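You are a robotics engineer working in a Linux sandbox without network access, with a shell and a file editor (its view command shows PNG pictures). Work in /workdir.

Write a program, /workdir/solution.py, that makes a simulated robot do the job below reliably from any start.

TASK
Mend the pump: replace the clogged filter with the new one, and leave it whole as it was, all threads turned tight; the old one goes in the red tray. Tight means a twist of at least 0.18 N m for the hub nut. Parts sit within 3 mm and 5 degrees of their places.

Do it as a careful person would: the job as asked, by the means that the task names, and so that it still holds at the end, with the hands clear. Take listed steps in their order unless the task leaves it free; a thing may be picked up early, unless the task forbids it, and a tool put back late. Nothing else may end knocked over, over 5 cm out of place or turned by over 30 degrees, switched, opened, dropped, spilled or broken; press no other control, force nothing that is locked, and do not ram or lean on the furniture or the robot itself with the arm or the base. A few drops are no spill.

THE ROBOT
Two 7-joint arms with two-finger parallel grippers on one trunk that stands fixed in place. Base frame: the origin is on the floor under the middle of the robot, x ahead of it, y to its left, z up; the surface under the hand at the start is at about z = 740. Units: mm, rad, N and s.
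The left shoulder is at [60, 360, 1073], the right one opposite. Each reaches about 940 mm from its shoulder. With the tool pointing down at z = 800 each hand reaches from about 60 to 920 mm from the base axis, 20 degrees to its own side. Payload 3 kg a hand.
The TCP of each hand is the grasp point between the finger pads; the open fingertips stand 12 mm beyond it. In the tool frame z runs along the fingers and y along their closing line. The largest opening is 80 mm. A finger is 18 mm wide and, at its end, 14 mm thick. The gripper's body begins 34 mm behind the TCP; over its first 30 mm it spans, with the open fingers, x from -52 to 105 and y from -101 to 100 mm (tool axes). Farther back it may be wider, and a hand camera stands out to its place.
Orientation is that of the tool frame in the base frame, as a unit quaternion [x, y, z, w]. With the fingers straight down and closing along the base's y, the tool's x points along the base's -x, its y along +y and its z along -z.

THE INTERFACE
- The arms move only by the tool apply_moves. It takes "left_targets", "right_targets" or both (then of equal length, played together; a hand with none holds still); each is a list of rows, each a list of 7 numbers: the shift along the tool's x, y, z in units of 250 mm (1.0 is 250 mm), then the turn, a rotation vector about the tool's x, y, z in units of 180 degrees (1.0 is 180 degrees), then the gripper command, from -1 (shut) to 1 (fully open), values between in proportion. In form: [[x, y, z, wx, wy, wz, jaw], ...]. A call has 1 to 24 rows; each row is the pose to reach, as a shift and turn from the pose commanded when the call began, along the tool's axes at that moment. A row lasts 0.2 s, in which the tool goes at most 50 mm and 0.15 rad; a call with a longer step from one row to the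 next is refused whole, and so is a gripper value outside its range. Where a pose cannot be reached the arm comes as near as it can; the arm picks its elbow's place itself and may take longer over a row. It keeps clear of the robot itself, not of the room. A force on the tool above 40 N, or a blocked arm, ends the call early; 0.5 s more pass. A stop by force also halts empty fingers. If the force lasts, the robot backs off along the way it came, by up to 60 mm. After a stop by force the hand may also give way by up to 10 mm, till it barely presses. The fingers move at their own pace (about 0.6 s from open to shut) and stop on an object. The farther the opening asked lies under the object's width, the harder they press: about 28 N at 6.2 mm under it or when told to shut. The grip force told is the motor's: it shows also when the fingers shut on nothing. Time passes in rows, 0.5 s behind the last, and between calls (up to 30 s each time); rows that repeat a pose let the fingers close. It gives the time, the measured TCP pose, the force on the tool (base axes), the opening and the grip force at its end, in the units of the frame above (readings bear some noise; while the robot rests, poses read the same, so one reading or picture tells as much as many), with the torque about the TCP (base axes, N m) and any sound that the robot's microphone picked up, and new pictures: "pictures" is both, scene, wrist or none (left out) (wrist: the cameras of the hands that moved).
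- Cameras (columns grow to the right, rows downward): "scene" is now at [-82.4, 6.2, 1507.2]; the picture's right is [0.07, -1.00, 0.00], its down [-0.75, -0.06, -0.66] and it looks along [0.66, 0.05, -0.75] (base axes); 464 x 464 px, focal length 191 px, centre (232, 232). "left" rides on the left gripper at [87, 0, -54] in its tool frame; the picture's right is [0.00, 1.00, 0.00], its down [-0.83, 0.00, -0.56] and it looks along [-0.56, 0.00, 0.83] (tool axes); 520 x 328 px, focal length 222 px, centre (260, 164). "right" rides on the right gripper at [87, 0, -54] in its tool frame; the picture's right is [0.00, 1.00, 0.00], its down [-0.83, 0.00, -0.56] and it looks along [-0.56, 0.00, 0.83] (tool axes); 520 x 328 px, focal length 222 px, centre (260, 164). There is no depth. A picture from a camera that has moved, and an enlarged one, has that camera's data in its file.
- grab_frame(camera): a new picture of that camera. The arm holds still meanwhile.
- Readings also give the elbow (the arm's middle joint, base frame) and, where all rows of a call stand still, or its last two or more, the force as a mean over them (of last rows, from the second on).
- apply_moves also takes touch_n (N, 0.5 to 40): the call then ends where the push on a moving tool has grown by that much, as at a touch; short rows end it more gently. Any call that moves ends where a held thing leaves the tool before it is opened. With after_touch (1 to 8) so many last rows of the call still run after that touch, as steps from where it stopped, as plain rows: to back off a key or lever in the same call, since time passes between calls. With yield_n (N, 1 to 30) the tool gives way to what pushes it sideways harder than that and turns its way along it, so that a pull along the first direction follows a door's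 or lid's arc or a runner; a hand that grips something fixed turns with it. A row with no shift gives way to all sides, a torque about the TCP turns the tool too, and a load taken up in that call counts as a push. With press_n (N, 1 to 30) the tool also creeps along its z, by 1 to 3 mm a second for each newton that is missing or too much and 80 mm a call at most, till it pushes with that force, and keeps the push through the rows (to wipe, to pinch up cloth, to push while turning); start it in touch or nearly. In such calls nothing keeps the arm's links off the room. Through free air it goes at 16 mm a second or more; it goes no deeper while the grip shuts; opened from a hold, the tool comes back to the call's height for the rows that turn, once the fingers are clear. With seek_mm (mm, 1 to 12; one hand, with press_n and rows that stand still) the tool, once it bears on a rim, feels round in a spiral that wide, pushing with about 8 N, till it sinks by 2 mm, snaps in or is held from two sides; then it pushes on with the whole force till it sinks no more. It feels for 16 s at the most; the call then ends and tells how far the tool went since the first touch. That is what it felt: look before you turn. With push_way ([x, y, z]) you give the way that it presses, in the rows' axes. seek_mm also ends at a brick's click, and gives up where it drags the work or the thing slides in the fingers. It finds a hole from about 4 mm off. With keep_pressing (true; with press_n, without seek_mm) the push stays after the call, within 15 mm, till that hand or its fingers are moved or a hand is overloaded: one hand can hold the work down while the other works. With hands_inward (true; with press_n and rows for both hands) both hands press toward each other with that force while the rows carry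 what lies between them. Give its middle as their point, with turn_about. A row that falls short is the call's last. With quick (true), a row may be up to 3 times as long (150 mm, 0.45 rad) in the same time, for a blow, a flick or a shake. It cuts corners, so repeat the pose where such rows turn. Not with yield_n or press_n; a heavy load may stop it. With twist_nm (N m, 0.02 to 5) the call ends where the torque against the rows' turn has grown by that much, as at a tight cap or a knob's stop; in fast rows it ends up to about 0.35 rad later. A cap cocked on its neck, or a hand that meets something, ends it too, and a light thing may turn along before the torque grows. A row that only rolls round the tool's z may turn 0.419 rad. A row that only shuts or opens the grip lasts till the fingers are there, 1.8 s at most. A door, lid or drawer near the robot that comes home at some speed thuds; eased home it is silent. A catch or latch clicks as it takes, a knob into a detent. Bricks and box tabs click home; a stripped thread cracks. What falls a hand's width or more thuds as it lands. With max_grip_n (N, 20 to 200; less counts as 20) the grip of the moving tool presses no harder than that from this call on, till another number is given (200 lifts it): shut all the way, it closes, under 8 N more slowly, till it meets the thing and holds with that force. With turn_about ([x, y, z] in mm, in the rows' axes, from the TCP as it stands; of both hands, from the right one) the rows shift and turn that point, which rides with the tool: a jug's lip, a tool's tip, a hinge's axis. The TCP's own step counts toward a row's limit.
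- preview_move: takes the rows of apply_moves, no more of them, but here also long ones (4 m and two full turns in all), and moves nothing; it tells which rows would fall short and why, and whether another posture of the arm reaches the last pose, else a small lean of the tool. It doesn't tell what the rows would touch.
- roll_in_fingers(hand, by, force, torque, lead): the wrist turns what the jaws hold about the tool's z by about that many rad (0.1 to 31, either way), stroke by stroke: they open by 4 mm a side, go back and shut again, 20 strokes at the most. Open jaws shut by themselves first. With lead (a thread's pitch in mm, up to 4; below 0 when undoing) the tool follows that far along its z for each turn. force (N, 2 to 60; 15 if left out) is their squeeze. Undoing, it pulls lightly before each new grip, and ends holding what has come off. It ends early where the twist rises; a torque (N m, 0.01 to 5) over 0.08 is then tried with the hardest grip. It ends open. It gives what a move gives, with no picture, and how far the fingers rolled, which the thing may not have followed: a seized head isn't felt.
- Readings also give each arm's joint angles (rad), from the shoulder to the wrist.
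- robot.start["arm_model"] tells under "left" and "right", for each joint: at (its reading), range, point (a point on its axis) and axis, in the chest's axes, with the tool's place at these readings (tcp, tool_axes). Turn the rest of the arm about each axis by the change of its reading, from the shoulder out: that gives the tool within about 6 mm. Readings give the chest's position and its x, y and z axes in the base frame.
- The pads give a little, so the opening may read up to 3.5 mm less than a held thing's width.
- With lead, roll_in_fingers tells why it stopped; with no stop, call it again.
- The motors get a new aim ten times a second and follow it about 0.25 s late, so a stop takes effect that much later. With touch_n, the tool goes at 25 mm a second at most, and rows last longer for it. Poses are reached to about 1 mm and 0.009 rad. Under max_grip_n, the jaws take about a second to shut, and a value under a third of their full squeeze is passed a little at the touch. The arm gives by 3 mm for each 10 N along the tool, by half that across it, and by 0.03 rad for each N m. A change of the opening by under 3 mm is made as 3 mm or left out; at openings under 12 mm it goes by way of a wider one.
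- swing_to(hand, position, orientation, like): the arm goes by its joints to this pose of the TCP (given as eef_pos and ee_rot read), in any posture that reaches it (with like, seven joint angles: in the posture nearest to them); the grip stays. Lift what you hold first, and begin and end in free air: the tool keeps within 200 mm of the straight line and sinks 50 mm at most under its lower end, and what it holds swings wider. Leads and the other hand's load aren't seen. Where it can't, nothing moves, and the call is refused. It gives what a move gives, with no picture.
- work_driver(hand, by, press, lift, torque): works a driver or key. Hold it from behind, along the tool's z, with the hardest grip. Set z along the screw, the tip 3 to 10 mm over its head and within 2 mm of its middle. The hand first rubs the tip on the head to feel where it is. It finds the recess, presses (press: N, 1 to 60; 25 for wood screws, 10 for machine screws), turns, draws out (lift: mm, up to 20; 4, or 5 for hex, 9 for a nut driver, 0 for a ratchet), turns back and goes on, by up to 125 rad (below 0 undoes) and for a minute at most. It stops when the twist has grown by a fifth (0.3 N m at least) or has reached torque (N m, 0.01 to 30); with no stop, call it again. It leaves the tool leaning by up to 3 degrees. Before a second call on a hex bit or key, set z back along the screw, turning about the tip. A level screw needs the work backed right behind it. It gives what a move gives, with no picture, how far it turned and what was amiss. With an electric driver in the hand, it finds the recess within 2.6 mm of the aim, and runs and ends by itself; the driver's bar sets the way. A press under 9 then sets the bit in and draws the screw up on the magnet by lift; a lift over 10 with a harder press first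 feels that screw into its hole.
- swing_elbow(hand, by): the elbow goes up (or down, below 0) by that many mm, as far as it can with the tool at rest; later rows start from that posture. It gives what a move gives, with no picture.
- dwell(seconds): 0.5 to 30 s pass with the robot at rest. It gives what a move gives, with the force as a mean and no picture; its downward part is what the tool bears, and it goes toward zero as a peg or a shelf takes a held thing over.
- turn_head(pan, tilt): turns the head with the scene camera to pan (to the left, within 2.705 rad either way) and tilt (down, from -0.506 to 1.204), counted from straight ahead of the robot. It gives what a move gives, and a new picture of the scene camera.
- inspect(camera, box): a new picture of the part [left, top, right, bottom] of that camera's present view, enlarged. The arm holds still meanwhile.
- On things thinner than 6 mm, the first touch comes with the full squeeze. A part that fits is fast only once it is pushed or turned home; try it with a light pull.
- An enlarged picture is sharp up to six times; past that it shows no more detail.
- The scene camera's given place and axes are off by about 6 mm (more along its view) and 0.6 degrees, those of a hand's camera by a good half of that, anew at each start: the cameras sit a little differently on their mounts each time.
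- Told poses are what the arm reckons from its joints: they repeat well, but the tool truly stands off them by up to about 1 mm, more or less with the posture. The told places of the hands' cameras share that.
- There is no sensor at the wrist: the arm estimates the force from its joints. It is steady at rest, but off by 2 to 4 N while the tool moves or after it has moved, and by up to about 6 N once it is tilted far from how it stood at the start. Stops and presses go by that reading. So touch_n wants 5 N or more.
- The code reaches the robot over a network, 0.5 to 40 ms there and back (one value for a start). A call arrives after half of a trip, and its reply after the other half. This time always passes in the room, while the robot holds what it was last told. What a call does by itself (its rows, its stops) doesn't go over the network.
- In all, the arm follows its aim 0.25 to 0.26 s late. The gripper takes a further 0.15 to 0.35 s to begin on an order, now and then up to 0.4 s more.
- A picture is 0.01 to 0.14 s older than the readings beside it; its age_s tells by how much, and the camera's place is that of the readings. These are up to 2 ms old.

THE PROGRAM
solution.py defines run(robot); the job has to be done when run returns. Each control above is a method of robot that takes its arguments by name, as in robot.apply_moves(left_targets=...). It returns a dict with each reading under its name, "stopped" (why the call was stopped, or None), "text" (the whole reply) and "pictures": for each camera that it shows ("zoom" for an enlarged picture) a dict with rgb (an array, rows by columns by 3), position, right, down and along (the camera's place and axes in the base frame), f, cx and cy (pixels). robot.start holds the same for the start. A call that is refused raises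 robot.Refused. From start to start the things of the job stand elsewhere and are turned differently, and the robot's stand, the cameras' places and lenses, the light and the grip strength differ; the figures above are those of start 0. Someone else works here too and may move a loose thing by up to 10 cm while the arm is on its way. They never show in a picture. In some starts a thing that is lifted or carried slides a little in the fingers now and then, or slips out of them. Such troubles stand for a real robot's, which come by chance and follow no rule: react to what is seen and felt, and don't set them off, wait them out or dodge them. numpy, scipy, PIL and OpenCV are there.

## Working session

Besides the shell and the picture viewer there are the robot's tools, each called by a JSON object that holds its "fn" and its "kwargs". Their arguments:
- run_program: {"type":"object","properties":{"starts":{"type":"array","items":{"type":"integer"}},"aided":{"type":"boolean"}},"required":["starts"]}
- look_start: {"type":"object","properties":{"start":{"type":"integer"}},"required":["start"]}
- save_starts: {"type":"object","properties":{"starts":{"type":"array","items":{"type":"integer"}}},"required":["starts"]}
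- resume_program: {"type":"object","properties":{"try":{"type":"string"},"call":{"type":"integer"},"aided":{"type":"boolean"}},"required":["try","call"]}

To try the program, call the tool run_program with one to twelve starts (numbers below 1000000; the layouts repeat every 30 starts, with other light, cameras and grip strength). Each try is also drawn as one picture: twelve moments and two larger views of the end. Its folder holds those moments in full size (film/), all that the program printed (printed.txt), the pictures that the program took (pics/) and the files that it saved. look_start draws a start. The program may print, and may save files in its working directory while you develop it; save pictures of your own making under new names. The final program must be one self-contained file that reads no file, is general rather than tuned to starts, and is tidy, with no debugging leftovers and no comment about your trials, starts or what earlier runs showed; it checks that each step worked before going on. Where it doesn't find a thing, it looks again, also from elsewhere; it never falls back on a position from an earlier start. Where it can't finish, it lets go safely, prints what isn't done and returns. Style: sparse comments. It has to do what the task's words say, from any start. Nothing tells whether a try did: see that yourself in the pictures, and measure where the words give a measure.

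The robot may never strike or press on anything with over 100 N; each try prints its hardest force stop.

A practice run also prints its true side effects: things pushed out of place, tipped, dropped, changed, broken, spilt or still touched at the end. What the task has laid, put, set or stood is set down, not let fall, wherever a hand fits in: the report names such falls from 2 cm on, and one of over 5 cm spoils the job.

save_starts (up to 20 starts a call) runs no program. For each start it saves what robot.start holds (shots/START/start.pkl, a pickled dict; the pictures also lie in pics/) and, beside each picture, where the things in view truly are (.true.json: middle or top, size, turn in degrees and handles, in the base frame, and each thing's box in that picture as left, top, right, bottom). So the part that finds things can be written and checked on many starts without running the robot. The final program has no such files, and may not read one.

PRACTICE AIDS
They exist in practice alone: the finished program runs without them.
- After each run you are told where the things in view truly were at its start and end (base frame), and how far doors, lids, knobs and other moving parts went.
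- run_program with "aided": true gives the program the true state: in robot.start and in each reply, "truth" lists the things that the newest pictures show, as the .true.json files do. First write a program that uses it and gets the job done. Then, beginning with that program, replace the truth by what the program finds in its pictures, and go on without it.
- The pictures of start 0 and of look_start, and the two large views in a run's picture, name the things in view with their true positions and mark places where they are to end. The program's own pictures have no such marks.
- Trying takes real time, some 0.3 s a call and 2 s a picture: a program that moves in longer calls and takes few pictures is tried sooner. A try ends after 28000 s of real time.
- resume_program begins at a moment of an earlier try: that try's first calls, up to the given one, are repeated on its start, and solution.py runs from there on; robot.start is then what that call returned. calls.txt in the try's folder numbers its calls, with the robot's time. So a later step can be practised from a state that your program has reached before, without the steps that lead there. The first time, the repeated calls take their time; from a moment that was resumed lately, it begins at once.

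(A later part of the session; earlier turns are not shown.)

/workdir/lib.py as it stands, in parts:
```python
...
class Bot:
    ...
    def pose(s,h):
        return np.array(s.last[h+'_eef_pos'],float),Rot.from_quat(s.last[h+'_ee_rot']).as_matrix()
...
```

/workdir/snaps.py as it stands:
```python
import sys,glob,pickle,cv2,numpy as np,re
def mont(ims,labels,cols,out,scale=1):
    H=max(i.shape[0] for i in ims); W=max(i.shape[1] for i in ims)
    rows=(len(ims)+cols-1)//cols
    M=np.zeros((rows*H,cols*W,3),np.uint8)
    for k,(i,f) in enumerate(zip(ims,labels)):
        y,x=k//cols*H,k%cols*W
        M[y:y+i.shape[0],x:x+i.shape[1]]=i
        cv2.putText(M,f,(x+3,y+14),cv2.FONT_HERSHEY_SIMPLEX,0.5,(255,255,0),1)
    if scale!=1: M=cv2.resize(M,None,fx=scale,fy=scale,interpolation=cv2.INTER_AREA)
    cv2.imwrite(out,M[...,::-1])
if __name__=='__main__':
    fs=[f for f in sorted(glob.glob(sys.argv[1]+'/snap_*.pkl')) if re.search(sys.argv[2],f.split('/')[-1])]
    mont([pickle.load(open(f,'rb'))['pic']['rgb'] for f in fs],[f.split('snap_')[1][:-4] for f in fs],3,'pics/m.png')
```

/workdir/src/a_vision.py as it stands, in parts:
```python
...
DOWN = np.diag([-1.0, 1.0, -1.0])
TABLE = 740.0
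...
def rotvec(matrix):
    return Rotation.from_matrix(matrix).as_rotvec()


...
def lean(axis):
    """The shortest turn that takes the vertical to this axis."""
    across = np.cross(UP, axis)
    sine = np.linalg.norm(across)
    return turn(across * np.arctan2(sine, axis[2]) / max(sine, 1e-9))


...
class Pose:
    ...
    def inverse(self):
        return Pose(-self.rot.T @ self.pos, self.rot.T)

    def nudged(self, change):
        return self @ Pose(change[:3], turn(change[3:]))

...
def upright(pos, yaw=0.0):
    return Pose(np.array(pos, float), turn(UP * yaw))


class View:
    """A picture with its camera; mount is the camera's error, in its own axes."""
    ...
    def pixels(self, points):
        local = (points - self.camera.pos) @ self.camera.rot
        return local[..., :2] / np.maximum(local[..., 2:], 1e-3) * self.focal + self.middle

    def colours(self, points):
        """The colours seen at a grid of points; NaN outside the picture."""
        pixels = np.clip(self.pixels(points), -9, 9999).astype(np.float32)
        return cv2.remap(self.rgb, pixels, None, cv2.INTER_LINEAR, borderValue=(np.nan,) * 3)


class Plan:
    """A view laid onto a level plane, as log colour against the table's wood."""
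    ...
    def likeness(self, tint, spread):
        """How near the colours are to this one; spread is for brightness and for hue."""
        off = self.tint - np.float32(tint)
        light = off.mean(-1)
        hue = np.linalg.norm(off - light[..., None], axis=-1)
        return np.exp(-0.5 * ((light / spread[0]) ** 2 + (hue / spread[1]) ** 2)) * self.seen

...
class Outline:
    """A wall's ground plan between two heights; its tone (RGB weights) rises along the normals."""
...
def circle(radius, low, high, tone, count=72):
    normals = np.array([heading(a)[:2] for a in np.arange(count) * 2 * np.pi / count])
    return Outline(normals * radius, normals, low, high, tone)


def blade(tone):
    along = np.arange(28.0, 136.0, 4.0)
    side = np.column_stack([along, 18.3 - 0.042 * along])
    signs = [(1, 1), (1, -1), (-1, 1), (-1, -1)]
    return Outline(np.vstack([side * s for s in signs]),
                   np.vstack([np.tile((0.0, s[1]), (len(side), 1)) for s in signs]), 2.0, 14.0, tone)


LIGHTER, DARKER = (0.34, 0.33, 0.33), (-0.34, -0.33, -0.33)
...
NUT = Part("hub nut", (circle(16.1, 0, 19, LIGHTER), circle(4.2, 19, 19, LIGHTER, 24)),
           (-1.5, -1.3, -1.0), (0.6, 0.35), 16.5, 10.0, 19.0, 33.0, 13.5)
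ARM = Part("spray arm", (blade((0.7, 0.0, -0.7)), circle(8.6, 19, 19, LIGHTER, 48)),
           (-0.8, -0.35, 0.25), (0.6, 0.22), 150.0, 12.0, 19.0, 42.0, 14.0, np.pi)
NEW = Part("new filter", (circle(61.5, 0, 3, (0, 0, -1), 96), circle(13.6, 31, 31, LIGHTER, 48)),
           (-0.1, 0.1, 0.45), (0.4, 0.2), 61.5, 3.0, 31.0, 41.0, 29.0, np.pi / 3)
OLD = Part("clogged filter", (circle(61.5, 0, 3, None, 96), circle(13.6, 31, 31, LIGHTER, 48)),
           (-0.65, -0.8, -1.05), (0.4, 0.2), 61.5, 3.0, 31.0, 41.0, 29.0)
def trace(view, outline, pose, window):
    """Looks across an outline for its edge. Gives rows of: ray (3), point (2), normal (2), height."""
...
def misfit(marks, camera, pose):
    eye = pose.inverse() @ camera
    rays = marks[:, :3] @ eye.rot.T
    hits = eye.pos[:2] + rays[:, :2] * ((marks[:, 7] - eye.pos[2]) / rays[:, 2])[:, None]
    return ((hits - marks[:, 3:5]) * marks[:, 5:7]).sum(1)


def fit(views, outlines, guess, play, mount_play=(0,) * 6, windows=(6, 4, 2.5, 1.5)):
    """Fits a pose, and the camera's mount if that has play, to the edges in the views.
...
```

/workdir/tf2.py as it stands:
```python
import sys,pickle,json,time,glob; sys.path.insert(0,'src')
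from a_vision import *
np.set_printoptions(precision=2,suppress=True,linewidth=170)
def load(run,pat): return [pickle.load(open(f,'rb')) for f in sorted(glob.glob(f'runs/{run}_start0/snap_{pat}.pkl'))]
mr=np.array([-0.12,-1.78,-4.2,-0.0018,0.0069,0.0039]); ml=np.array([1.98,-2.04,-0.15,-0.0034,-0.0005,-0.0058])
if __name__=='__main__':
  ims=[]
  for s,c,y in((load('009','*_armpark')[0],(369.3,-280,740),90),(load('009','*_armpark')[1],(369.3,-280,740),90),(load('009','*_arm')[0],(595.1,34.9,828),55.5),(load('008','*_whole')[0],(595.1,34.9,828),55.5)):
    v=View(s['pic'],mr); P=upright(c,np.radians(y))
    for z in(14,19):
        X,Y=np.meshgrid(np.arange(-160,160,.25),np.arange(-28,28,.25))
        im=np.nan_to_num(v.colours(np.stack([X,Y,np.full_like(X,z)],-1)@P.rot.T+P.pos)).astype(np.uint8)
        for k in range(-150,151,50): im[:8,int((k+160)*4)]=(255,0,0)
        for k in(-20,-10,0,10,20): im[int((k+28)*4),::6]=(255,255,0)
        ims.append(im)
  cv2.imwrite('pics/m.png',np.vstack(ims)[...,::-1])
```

View /workdir/pics/m.png

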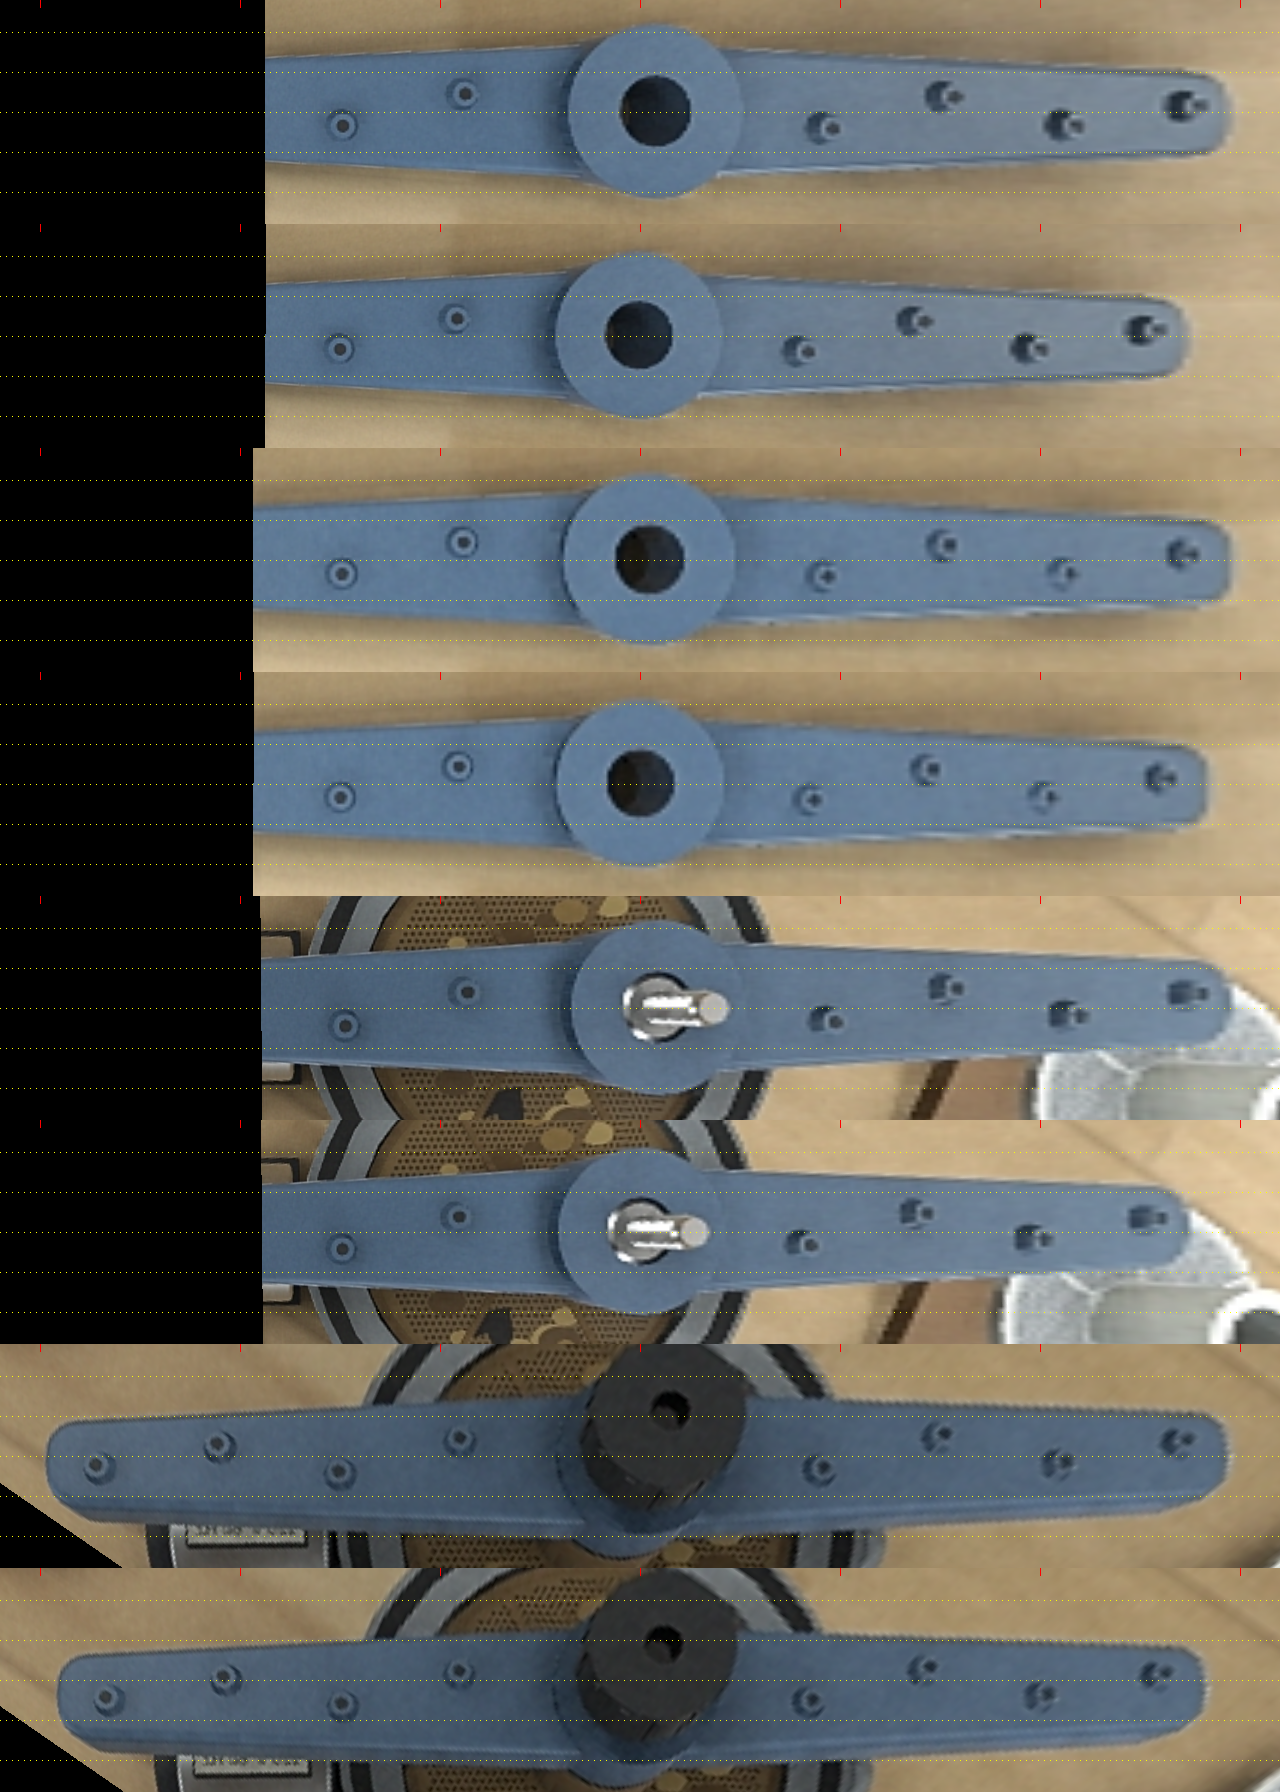

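```bash
cd /workdir; cat > tf3.py <<'EOF'
from tf2 import *
from scipy.optimize import least_squares
S=[(s,(369.3,-280,740),90.3) for s in load('009','*_armpark')]+[(s,(595.1,34.9,828),55.5) for s in load('009','*_arm')+load('008','*_whole')]
def bl(a,b,lo,hi):
    along=np.arange(28.,136,4); side=np.column_stack([along,a-b*along]); signs=[(1,1),(1,-1),(-1,1),(-1,-1)]
    return Outline(np.vstack([side*s for s in signs]),np.vstack([np.tile((0.,s[1]),(len(side),1)) for s in signs]),lo,hi,(0.7,0,-.7))
x=np.array([16.7,.046,4,13.])
for it in range(3):
    o=bl(*x); T=[]
    for s,c,y in S:
        v=View(s['pic'],mr); P=upright(c,np.radians(y)); m,n=trace(v,o,P,3); T.append((v,P,m,m[:,7]==x[2]))
    def f(q):
        out=[]
        for k,(v,P,m,lo) in enumerate(T):
            m=m.copy(); m[:,7]=np.where(lo,q[2],q[3]); m[:,4]=np.sign(m[:,4])*(q[0]-q[1]*abs(m[:,3]))
            out.append(misfit(m,v.camera,P.nudged(np.array([0,q[4+2*(k>1)],0,0,0,q[5+2*(k>1)]/100]))))
        return np.concatenate(out)
    r=least_squares(f,[*x,0,0,0,0],loss='cauchy',f_scale=.4); x=r.x[:4]; print(r.x,r.x[1],np.median(abs(r.fun)),len(r.fun))
EOF
python3 tf3.py; python3 snaps.py runs/010_start0 'new|armhover|nuthover'
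```

```text
[17.3   0.04  1.45 12.29 -0.2   0.04 -0.09 -0.82] 0.0449094383814988 0.13721756063018198 735
[17.29  0.04  1.35 12.25 -0.2   0.04 -0.09 -0.81] 0.0443674461635502 0.13316389171402232 738
[17.29  0.04  1.35 12.25 -0.2   0.04 -0.09 -0.81] 0.044325959935579445 0.1351083915281599 740
```

View /workdir/pics/m.png

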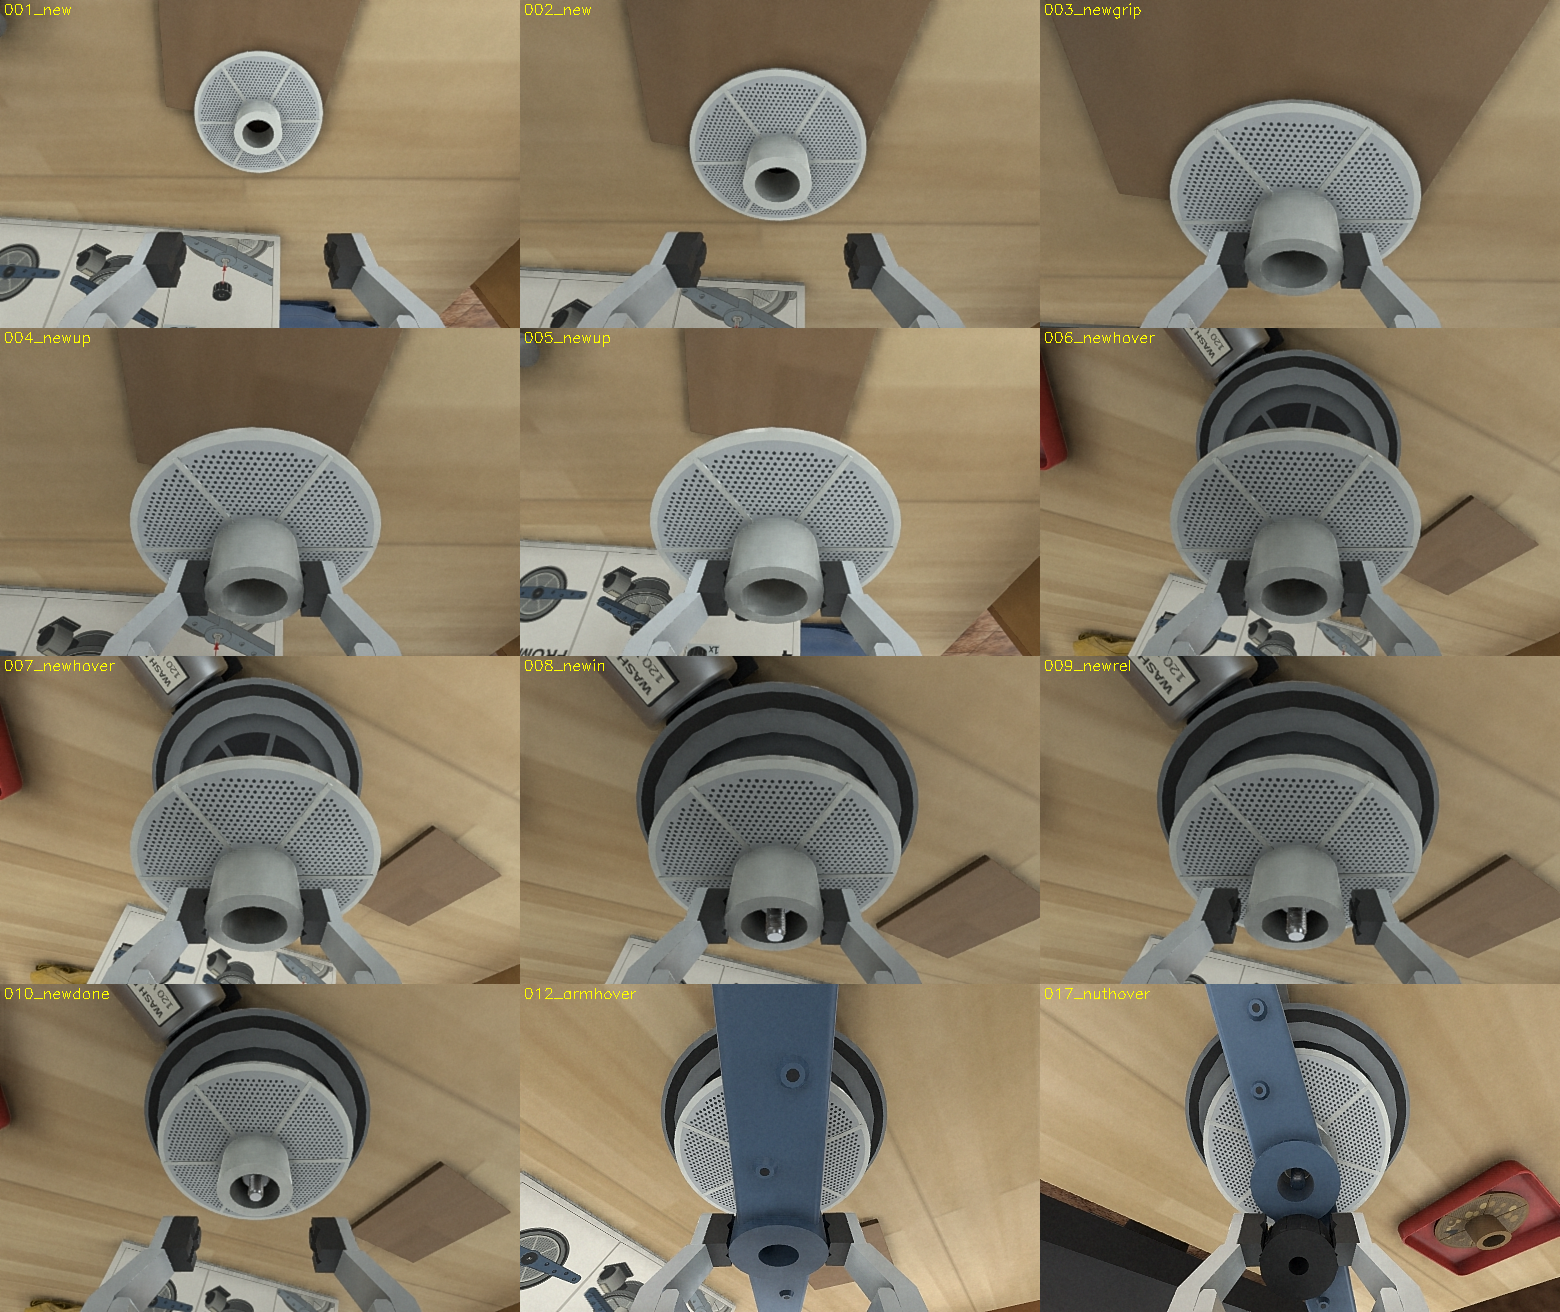

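```bash
cd /workdir; sed -i 's/18.3 - 0.042 \* along/17.3 - 0.0443 * along/; s/for s in signs\]), 2.0, 14.0, tone)/for s in signs]), 1.4, 12.3, tone)/' src/a_vision.py; cat > tf4.py <<'EOF'
from tf2 import *
def truth(s,n):
    t=[t for t in s['truth'] if t['name']==n]
    return (t[0]['centre'],t[0]['yaw'],t[0]['tilt'],t[0]['foot_top_z']) if t else None
for part,name,pats in((NUT,'hub nut',[('009','*_nutgrip'),('009','*_nutup'),('009','*_nutcarry'),('010','*_nutgrip'),('010','*_nuthover'),('012','*_nuthover')]),(ARM,'blue spray arm',[('009','*_armgrip'),('009','*_armup'),('009','*_armcarry'),('010','*_armhover')]),(OLD,'clogged filter',[('009','*_oldup'),('009','*_oldcarry')]),(NEW,'new filter',[('010','*_newup'),('010','*_newhover')])):
  for run,pat in pats:
    for s in load(run,pat):
        m=mr if s['hand']=='right' else ml
        v=View(s['pic'],m); T=truth(s,name); tool=Pose(s['pose'][0],s['pose'][1]@DOWN)
        g=tool@Pose(np.array([0,0,-(part.hold+(6 if part is OLD else 0))]))
        p,_,sh=fit([v],part.outlines,g,(3,1.5,3,.02,.1,.05 if part is ARM else 0),windows=(5,3,2,1.2))
        q=tool.inverse()@p
        print(name[:6],s['tag'],tool.pos,'rel',q.pos,np.degrees(rotvec(q.rot)),'abs',p.pos,sh,T)
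EOF
python3 tf4.py
```

```text
hub nu nutgrip [595.6  34.3 868.1] rel [ -0.43   0.5  -14.16] [-0.06 -0.19 -0.  ] abs [595.14  34.8  853.94] [0.51 1.  ] ([596.0, 34.0, 864.0], -173.0, 0, [855.0, 874.0])
hub nu nutup [595.4  35.5 879.4] rel [ -0.57   0.07 -13.58] [-0.02 -0.1  -0.  ] abs [594.8   35.57 865.82] [0.5 1. ] ([596.0, 35.0, 876.0], -173.0, 0, [866.0, 885.0])
hub nu nutup [595.3  34.4 905.3] rel [ -0.66   0.13 -13.85] [-0.1  -0.14 -0.  ] abs [594.61  34.53 891.45] [0.5 1. ] ([596.0, 34.0, 902.0], -173.0, 0, [892.0, 911.0])
hub nu nutcarry [ 430.8 -101.2  904.8] rel [ -0.61   0.19 -13.82] [-0.09 -0.11  0.  ] abs [ 430.27 -101.07  890.98] [0.5 1. ] ([431.0, -101.0, 901.0], -173.0, 0, [891.0, 911.0])
hub nu nutcarry [429.  -99.5 764.5] rel [ -0.74   0.17 -13.62] [-0.06 -0.05 -0.  ] abs [428.26 -99.34 750.88] [0.51 1.  ] ([429.0, -99.0, 761.0], -173.0, 0, [751.0, 770.0])
hub nu nutgrip [430.3 -97.3 753.6] rel [ -0.29  -0.09 -14.25] [-0.21 -0.2  -0.  ] abs [430.01 -97.31 739.35] [0.67 1.  ] ([431.0, -97.0, 750.0], -173.0, 0, [740.0, 759.0])
hub nu nuthover [593.3  32.6 890.7] rel [  0.6   -0.   -13.09] [0.   7.02 0.  ] abs [592.9   32.23 877.61] [0.15 0.46] ([588.0, 27.0, 890.0], 68.0, 26, [872.0, 908.0])
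hub nu nuthover [595.7  34.2 899.9] rel [  2.39  -0.4  -16.09] [0.09 6.88 0.  ] abs [593.78  32.88 883.8 ] [0.81 0.12] ([596.0, 34.0, 894.0], 50.0, 1, [885.0, 904.0])
hub nu nuthover [596.3  34.6 882. ] rel [  2.28  -0.29 -16.17] [0.13 6.88 0.  ] abs [594.39  33.29 865.84] [0.74 0.08] ([596.0, 34.0, 876.0], 50.0, 1, [867.0, 886.0])
blue s armgrip [596.   34.8 841.9] rel [  1.54   0.1  -14.59] [-0.    0.5   0.29] abs [596.84  36.13 827.31] [1.   0.52] ([596.0, 35.0, 838.0], -125.0, 0, [828.0, 847.0])
blue s armup [595.2  34.8 884.8] rel [  0.44  -0.2  -14.9 ] [0.02 0.39 0.28] abs [595.65  35.06 869.9 ] [0.98 1.  ] ([596.0, 35.0, 880.0], -125.0, 0, [871.0, 890.0])
blue s armup [595.9  35.5 905.7] rel [  0.21   0.03 -14.77] [-0.02  0.31  0.35] abs [595.95  35.6  890.93] [0.98 1.  ] ([596.0, 35.0, 901.0], -124.0, 0, [891.0, 912.0])
blue s armcarry [ 369.7 -280.7  903.7] rel [  0.28   0.11 -15.04] [-0.02  0.34  0.3 ] abs [ 369.63 -280.34  888.66] [0.97 1.  ] ([370.0, -281.0, 899.0], -90.0, 0, [889.0, 909.0])
blue s armcarry [ 370.2 -280.2  764.8] rel [  0.55   0.14 -14.74] [-0.    0.32  0.3 ] abs [ 370.02 -279.65  750.06] [0.97 1.  ] ([371.0, -280.0, 760.0], -90.0, 0, [750.0, 770.0])
blue s armhover [594.1  37.5 884.7] rel [  0.38   0.17 -14.06] [0.09 0.23 0.42] abs [594.11  37.87 870.64] [0.97 1.  ] ([594.0, 37.0, 881.0], -124.0, 1, [870.0, 892.0])
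clogge oldup [595.4  35.2 899.7] rel [  0.01  -0.28 -33.93] [-0.28 -0.6  -0.  ] abs [595.34  34.92 865.77] [0.58 0.85] ([596.0, 35.0, 882.0], -121.0, 0, [867.0, 898.0])
clogge oldcarry [ 642.7 -278.8  900.1] rel [  0.32   0.09 -33.9 ] [-0.16 -0.76  0.  ] abs [ 643.09 -278.71  866.2 ] [0.69 0.9 ] ([643.0, -279.0, 883.0], -121.0, 0, [867.0, 899.0])
clogge oldcarry [ 642.6 -277.6  780.4] rel [ -0.54   0.37 -33.84] [ 0.02 -0.31 -0.  ] abs [ 642.13 -277.23  746.56] [0.48 0.94] ([643.0, -278.0, 763.0], -117.0, 0, [747.0, 779.0])
new fi newup [736.5 318.  840.1] rel [  0.88  -0.29 -29.82] [ 0.15 -1.35  0.  ] abs [737.5  317.71 810.29] [0.71 0.69] ([737.0, 317.0, 827.0], 151.0, 0, [811.0, 843.0])
new fi newup [736.8 317.5 910. ] rel [  0.86   0.22 -30.28] [ 0.51 -0.79 -0.  ] abs [737.66 317.71 879.72] [0.55 0.88] ([737.0, 317.0, 897.0], 151.0, 0, [881.0, 913.0])
new fi newhover [598.   34.9 909.7] rel [  0.55  -0.24 -30.  ] [ 0.07 -1.32 -0.  ] abs [598.6   34.89 879.7 ] [0.68 0.92] ([597.0, 35.0, 897.0], 174.0, 0, [881.0, 912.0])
new fi newhover [597.6  36.1 904.6] rel [  0.62  -0.47 -29.85] [ 0.08 -1.24  0.  ] abs [598.35  35.91 874.75] [0.68 0.9 ] ([597.0, 36.0, 892.0], 174.0, 0, [876.0, 907.0])
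```

```bash
cd /workdir; cat > ov.py <<'EOF'
import sys; sys.path.insert(0,'/workdir/src')
import numpy as np, cv2
def overlay(v,outlines,pose,box=None,k=3):
    im=cv2.resize(np.clip(255*(v.rgb/255)**.7,0,255).astype(np.uint8),None,fx=k,fy=k,interpolation=cv2.INTER_CUBIC)
    eye=(pose.inverse()@v.camera).pos
    for o in outlines:
        facing=((eye[:2]-o.points)*o.normals).sum(1)>0
        P=np.column_stack([o.points,np.where(facing,o.low,o.high)])@pose.rot.T+pose.pos
        for u in v.pixels(P):
            if abs(u).max()<5000: cv2.circle(im,tuple(int(round((a+.5)*k-.5)) for a in u),1,(255,0,0),-1)
    if box: im=im[box[1]*k:box[3]*k,box[0]*k:box[2]*k]
    return im
EOF
cat > tf5.py <<'EOF'
from tf2 import *
from ov import overlay
from snaps import mont
ims=[]
for run,pat in [('009','*_nutgrip'),('009','*_nutcarry'),('010','*_nuthover'),('012','*_nuthover')]:
    for s in load(run,pat):
        v=View(s['pic'],mr); tool=Pose(s['pose'][0],s['pose'][1]@DOWN)
        g=tool@Pose(np.array([0,0,-13.5]))
        p,_,sh=fit([v],NUT.outlines,g,(3,1.5,3,.02,.1,0),windows=(5,3,2,1.2))
        ims.append(overlay(v,NUT.outlines,p,(195,198,325,328),4))
mont(ims,['']*9,3,'pics/m.png')
EOF
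python3 tf5.py
```

```text
(no output)
```

View /workdir/pics/m.png

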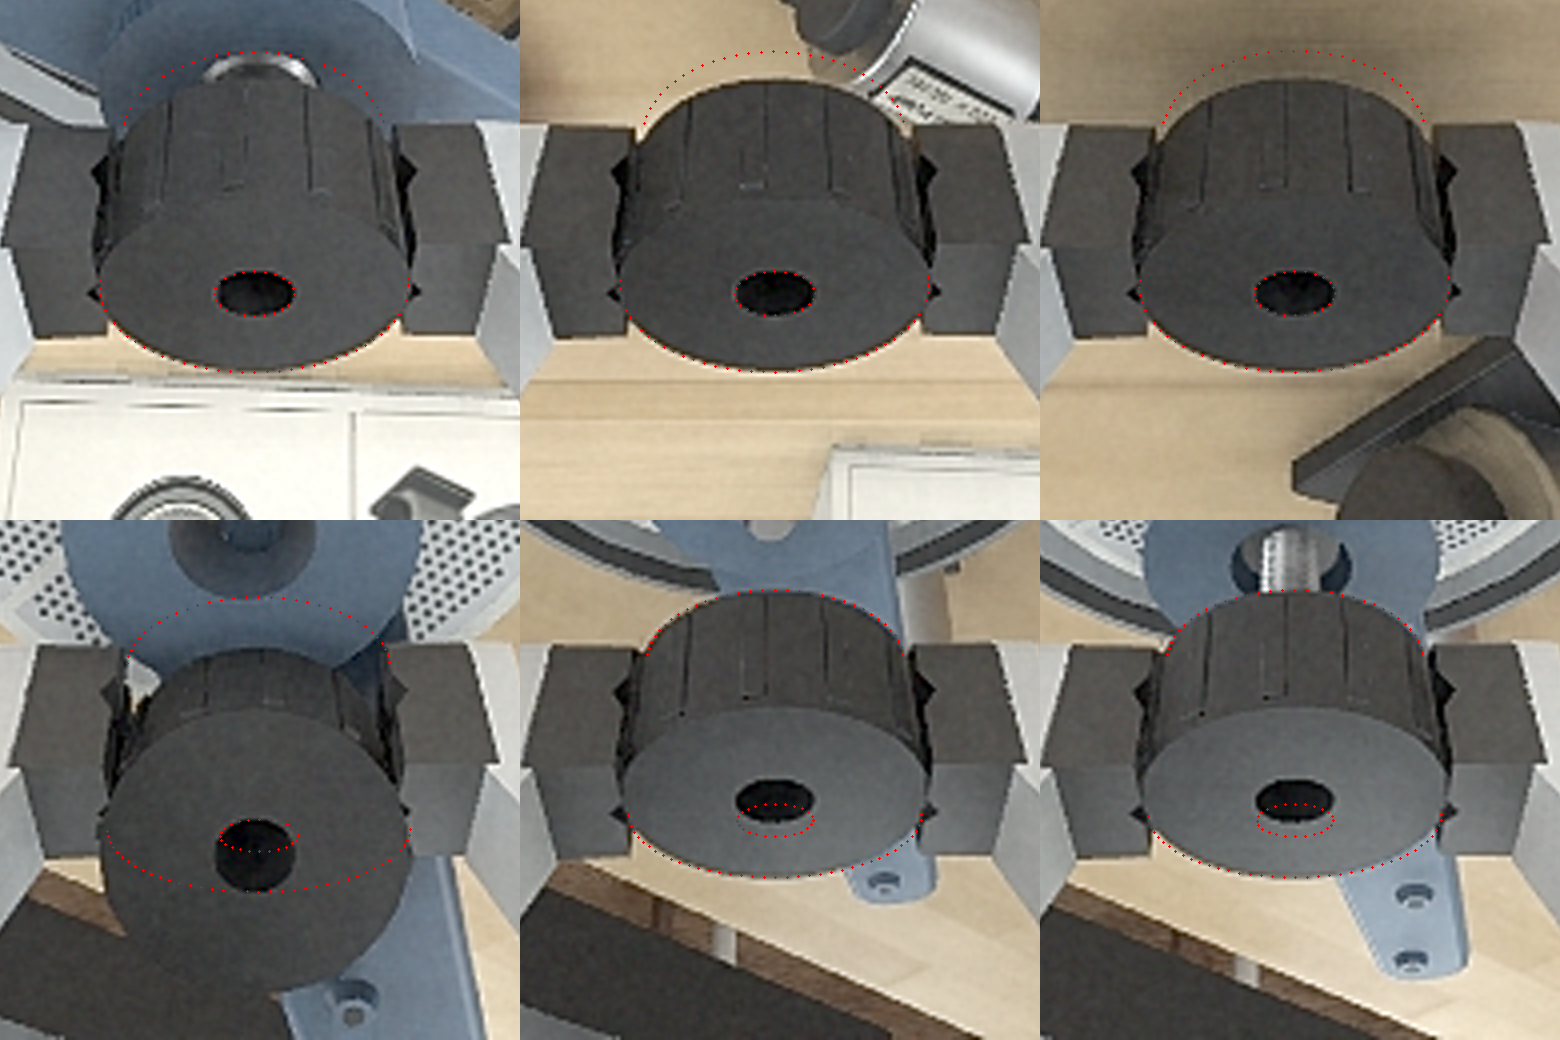

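```bash
cd /workdir; cat > tf6.py <<'EOF'
from tf2 import *
def truth(s,n):
    t=[t for t in s['truth'] if t['name']==n]
    return (t[0]['centre'],t[0]['tilt'],t[0]['foot_top_z']) if t else None
for lo in(3,4,4.5,5):
  O=(circle(16.1,lo,19,LIGHTER),NUT.outlines[1])
  for run,pat in [('009','*_nutup'),('009','*_nutcarry'),('012','*_nuthover')]:
    for s in load(run,pat)[:1]:
        v=View(s['pic'],mr); tool=Pose(s['pose'][0],s['pose'][1]@DOWN)
        p,_,sh=fit([v],O,tool@Pose(np.array([0,0,-13.5])),(3,1.5,3,.02,.1,0),windows=(5,3,2,1.2)); q=tool.inverse()@p
        print(lo,s['tag'],q.pos,np.degrees(rotvec(q.rot)),p.pos,sh,truth(s,'hub nut'))
  for s in load('009','*_nutpark'):
        p,_,sh=fit([View(s['pic'],mr)],O,upright((431,-99,740)),(5,5,0,0,0,0)); print('   park',p.pos,sh)
for r,lo,hi in((61.5,0,3),(61.5,0,4),(61.3,1,4),(61.5,2,5),(61.8,0,3),(61.5,0,5)):
  O=(circle(r,lo,hi,(0,0,-1),96),NEW.outlines[1]); print(r,lo,hi)
  for s in load('010','*_new')+load('010','*_newup')[:1]+load('010','*_newhover')[:1]:
        v=View(s['pic'],ml); tool=Pose(s['pose'][0],s['pose'][1]@DOWN)
        g=upright((737,318,748)) if s['tag']=='new' else tool@Pose(np.array([0,0,-29.]))
        p,_,sh=fit([v],O,g,(3,3,3,.1,.1,0),windows=(5,3,2,1.2))
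        print('  ',s['tag'],p.pos,np.degrees(rotvec(lean(p.axis))),sh,truth(s,'new filter'))
EOF
python3 tf6.py
```

```text
3 nutup [  0.88   0.15 -14.29] [ 0.01 -0.19 -0.  ] [596.25  35.65 865.11] [0.88 1.  ] ([596.0, 35.0, 876.0], 0, [866.0, 885.0])
3 nutcarry [  0.77   0.24 -14.48] [-0.04 -0.14  0.  ] [ 431.66 -101.01  890.33] [0.86 1.  ] ([431.0, -101.0, 901.0], 0, [891.0, 911.0])
3 nuthover [  0.74  -0.54 -15.99] [-0.12 -0.01 -0.  ] [594.88  34.12 883.91] [0.81 1.  ] ([596.0, 34.0, 894.0], 1, [885.0, 904.0])
   park [430.04 -98.55 740.  ] [0.99 1.  ]
   park [429.67 -98.56 740.  ] [0.94 1.  ]
4 nutup [ -1.13   0.05 -13.3 ] [-0.03  0.05 -0.  ] [594.24  35.55 866.1 ] [0.9 1. ] ([596.0, 35.0, 876.0], 0, [866.0, 885.0])
4 nutcarry [ -1.02   0.17 -13.62] [-0.08  0.04  0.  ] [ 429.86 -101.09  891.18] [0.89 1.  ] ([431.0, -101.0, 901.0], 0, [891.0, 911.0])
4 nuthover [ -0.85  -0.55 -15.21] [-0.19  0.24  0.  ] [596.03  35.22 884.7 ] [0.86 1.  ] ([596.0, 34.0, 894.0], 1, [885.0, 904.0])
   park [429.84 -98.57 740.  ] [0.99 1.  ]
   park [429.56 -98.57 740.  ] [0.93 1.  ]
4.5 nutup [ -2.06   0.07 -12.86] [-0.02  0.04  0.  ] [593.32  35.57 866.55] [0.93 1.  ] ([596.0, 35.0, 876.0], 0, [866.0, 885.0])
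4.5 nutcarry [ -2.01   0.18 -13.13] [-0.1  0.1 -0. ] [ 428.86 -101.08  891.66] [0.9 1. ] ([431.0, -101.0, 901.0], 0, [891.0, 911.0])
4.5 nuthover [ -1.93  -0.53 -14.67] [-0.16  0.43  0.  ] [596.82  35.95 885.24] [0.85 1.  ] ([596.0, 34.0, 894.0], 1, [885.0, 904.0])
   park [429.82 -98.57 740.  ] [0.99 1.  ]
   park [429.55 -98.57 740.  ] [0.9 1. ]
5 nutup [ -2.57   0.08 -12.65] [-0.04 -0.51 -0.  ] [592.81  35.59 866.75] [0.9  0.96] ([596.0, 35.0, 876.0], 0, [866.0, 885.0])
5 nutcarry [ -2.55   0.18 -12.9 ] [-0.1  -0.41  0.  ] [ 428.32 -101.08  891.88] [0.92 1.  ] ([431.0, -101.0, 901.0], 0, [891.0, 911.0])
5 nuthover [ -2.53  -0.52 -14.41] [-0.1  -0.02  0.  ] [597.26  36.35 885.5 ] [0.85 1.  ] ([596.0, 34.0, 894.0], 1, [885.0, 904.0])
   park [429.89 -98.56 740.  ] [0.79 1.  ]
   park [429.59 -98.56 740.  ] [0.88 1.  ]
61.5 0 3
   new [737.17 318.42 747.13] [ 0.11 -0.31  0.  ] [1. 1.] ([736.0, 318.0, 763.0], 0, [748.0, 779.0])
   new [736.85 318.72 746.98] [ 0.07 -0.57  0.  ] [0.99 1.  ] ([736.0, 318.0, 763.0], 0, [748.0, 779.0])
   newup [737.5  317.7  810.29] [ 0.16 -1.57  0.  ] [0.71 0.69] ([737.0, 317.0, 827.0], 0, [811.0, 843.0])
   newhover [598.6   34.89 879.7 ] [ 0.59 -1.19  0.  ] [0.68 0.92] ([597.0, 35.0, 897.0], 0, [881.0, 912.0])
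61.5 0 4
   new [737.23 318.42 746.37] [0.14 0.11 0.  ] [1. 1.] ([736.0, 318.0, 763.0], 0, [748.0, 779.0])
   new [737.05 318.72 746.27] [0.09 0.01 0.  ] [1. 1.] ([736.0, 318.0, 763.0], 0, [748.0, 779.0])
   newup [737.54 317.73 809.74] [ 0.09 -0.65  0.  ] [0.68 0.85] ([737.0, 317.0, 827.0], 0, [811.0, 843.0])
   newhover [598.64  34.91 879.2 ] [ 0.24 -0.39  0.  ] [0.68 1.  ] ([597.0, 35.0, 897.0], 0, [881.0, 912.0])
61.3 1 4
   new [736.92 318.43 747.03] [0.14 0.1  0.  ] [1. 1.] ([736.0, 318.0, 763.0], 0, [748.0, 779.0])
   new [736.74 318.73 746.67] [ 0.1  -0.03  0.  ] [1. 1.] ([736.0, 318.0, 763.0], 0, [748.0, 779.0])
   newup [737.09 317.72 809.98] [ 0.15 -0.66  0.  ] [0.69 0.85] ([737.0, 317.0, 827.0], 0, [811.0, 843.0])
   newhover [598.24  34.73 879.44] [ 0.29 -0.39  0.  ] [0.68 1.  ] ([597.0, 35.0, 897.0], 0, [881.0, 912.0])
61.5 2 5
   new [737.15 318.43 745.82] [0.17 0.65 0.  ] [1. 1.] ([736.0, 318.0, 763.0], 0, [748.0, 779.0])
   new [737.07 318.73 745.6 ] [0.08 0.49 0.  ] [1.   0.98] ([736.0, 318.0, 763.0], 0, [748.0, 779.0])
   newup [736.93 318.2  810.06] [ 0.98 -0.66  0.  ] [0.48 0.88] ([737.0, 317.0, 827.0], 0, [811.0, 843.0])
   newhover [598.38  34.41 879.5 ] [-0.33 -0.79  0.  ] [0.51 1.  ] ([597.0, 35.0, 897.0], 0, [881.0, 912.0])
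61.8 0 3
   new [737.57 318.41 746.2 ] [ 0.11 -0.3   0.  ] [1. 1.] ([736.0, 318.0, 763.0], 0, [748.0, 779.0])
   new [737.26 318.71 746.4 ] [ 0.08 -0.51  0.  ] [0.99 1.  ] ([736.0, 318.0, 763.0], 0, [748.0, 779.0])
   newup [737.9  317.72 809.91] [ 0.15 -1.45  0.  ] [0.7  0.83] ([737.0, 317.0, 827.0], 0, [811.0, 843.0])
   newhover [598.97  35.04 879.36] [ 0.54 -1.1   0.  ] [0.68 1.  ] ([597.0, 35.0, 897.0], 0, [881.0, 912.0])
61.5 0 5
   new [737.29 318.43 745.66] [0.17 0.61 0.  ] [1. 1.] ([736.0, 318.0, 763.0], 0, [748.0, 779.0])
   new [737.22 318.75 745.49] [0.04 0.5  0.  ] [1.   0.98] ([736.0, 318.0, 763.0], 0, [748.0, 779.0])
   newup [737.63 317.87 809.8 ] [ 0.47 -1.01  0.  ] [0.49 0.85] ([737.0, 317.0, 827.0], 0, [811.0, 843.0])
   newhover [598.76  34.81 879.27] [ 0.1  -0.77  0.  ] [0.52 1.  ] ([597.0, 35.0, 897.0], 0, [881.0, 912.0])
```

```bash
cd /workdir; ls runs/013_start0 | head; ls runs/013_start0/pics | head -6; cat runs/013_start0/pics/$(ls runs/013_start0/pics | grep -v true | grep json | head -1); echo; head -c 600 runs/013_start0/calls.txt; python3 - <<'EOF'
import pickle
s=pickle.load(open('runs/009_start0/snap_010_armzoom.pkl','rb'))
print({k:(v.shape if k=='rgb' else v) for k,v in s['pic'].items()})
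d=pickle.load(open('shots/3/start.pkl','rb')); print([k for k in d])
for s in range(0,30,3):
    d=pickle.load(open(f'shots/{s}/start.pkl','rb')); print(d['left_eef_pos'],d['right_eef_pos'],d['head pan, tilt'],d['pictures']['scene']['position'],d['pictures']['scene']['f'],d['pictures']['left']['f'])
EOF
cat > tp.py <<'EOF'
import sys,pickle,json,time; sys.path.insert(0,'src')
from a_vision import *
from snaps import mont
ims=[]
for s in range(30):
    d=pickle.load(open(f'shots/{s}/start.pkl','rb'))
    v=View(d['pictures']['scene'],np.zeros(6)); p=Plan(v,np.array([550,-130.]),520,TABLE,4)
    im=np.nan_to_num(v.colours(p.points)).astype(np.uint8)
    w=(p.likeness((0,0,0),(.3,.09))>.3).astype(np.uint8)
    w=cv2.morphologyEx(w,cv2.MORPH_CLOSE,np.ones((2,2),np.uint8))
    e=cv2.morphologyEx(w,cv2.MORPH_GRADIENT,np.ones((2,2),np.uint8))
    im[e>0]=(0,255,0); ims.append(im[::-1,::-1])
mont(ims,[str(i) for i in range(30)],6,'pics/m.png')
EOF
python3 tp.py
```

```text
calls.txt
film
film.png
pics
printed.txt
snap_001_stuck.pkl
solution.py
206_zoom.json
206_zoom.png
207_left.json
207_left.png
208_left.json
208_left.png
{"position": [514.2, 10.5, 885.1], "right": [-0.2758, 0.9613, 0.0031], "down": [0.7952, 0.2264, 0.5625], "along": [0.54, 0.1576, -0.8268], "f": 405.1, "cx": 260.0, "cy": 80.2, "age_s": 0.022}
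1 2.3 s apply_moves
2 2.3 s grab_frame
3 3.4 s apply_moves
4 3.4 s grab_frame
5 6.5 s apply_moves
6 6.5 s grab_frame
7 9.6 s apply_moves
8 9.6 s grab_frame
9 10.7 s apply_moves
10 10.8 s grab_frame
11 15.5 s apply_moves
12 17.8 s apply_moves
13 19.6 s apply_moves
14 19.6 s grab_frame
15 21.4 s apply_moves
16 24.3 s apply_moves
17 24.3 s grab_frame
18 25.9 s apply_moves
19 28.8 s apply_moves
20 29.5 s apply_moves
21 31.1 s apply_moves
22 34.0 s apply_moves
23 34.0 s grab_frame
24 35.5 s apply_moves
25 38.4 s apply_moves
26 39.1 s apply_moves
27 40.7 s apply_moves
28 43.6 s apply_moves
29 43.6 s{'position': array([546.7, -37.4, 952.7]), 'right': array([-0.8185,  0.5745,  0.0019]), 'down': array([0.4759, 0.6762, 0.5625]), 'along': array([ 0.322 ,  0.4613, -0.8268]), 'f': 729.3, 'cx': 260.0, 'cy': 111.5, 'age_s': 0.049, 'rgb': (328, 520, 3)}
['stopped', 'text', 'time_s', 'left_eef_pos', 'left_ee_rot', 'left_contact_force', 'left_wrist_torque', 'left_finger_gap', 'left_grip_force', 'left_joint angles', 'left_elbow', 'right_eef_pos', 'right_ee_rot', 'right_contact_force', 'right_wrist_torque', 'right_finger_gap', 'right_grip_force', 'right_joint angles', 'right_elbow', 'chest position', 'chest axes', 'head pan, tilt', 'pictures', 'arm_model']
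[630.7, 300.0, 1100.6] [576.5, -245.9, 1085.7] [0.075, 0.853] [ -82.4    6.2 1507.2] 190.9 222.3
[553.2, 204.2, 1067.3] [607.8, -210.6, 1092.4] [0.003, 0.813] [-7.9900e+01  3.0000e-01  1.5105e+03] 176.8 222.3
[487.0, 203.7, 1102.7] [593.8, -305.3, 1126.5] [-0.058, 0.641] [ -72.3   -5.3 1525.8] 206.5 222.3
[629.6, 241.4, 1088.3] [631.4, -214.9, 1040.4] [-0.047, 0.808] [ -79.8   -4.  1510.9] 183.6 222.3
[530.9, 245.2, 1074.3] [521.8, -212.4, 1092.6] [-0.016, 0.92] [-8.6000e+01 -1.2000e+00  1.5019e+03] 230.8 222.3
[549.8, 256.3, 1116.5] [555.6, -338.9, 1092.1] [0.005, 0.719] [-7.5400e+01  5.0000e-01  1.5187e+03] 184.7 222.3
[621.6, 225.9, 1127.9] [483.7, -175.9, 1090.8] [-0.03, 0.7] [ -74.7   -2.6 1520.4] 178.5 222.3
[537.8, 204.7, 1083.9] [615.9, -295.0, 1116.9] [-0.047, 0.829] [ -80.9   -3.9 1509.2] 218.9 222.3
[558.5, 372.6, 1038.9] [625.6, -176.2, 1035.4] [0.042, 0.672] [ -73.5    3.8 1523. ] 182.7 222.3
[651.9, 178.0, 1118.7] [551.4, -409.1, 1018.5] [-0.269, 0.808] [ -82.7  -22.5 1511. ] 200.8 222.3
```

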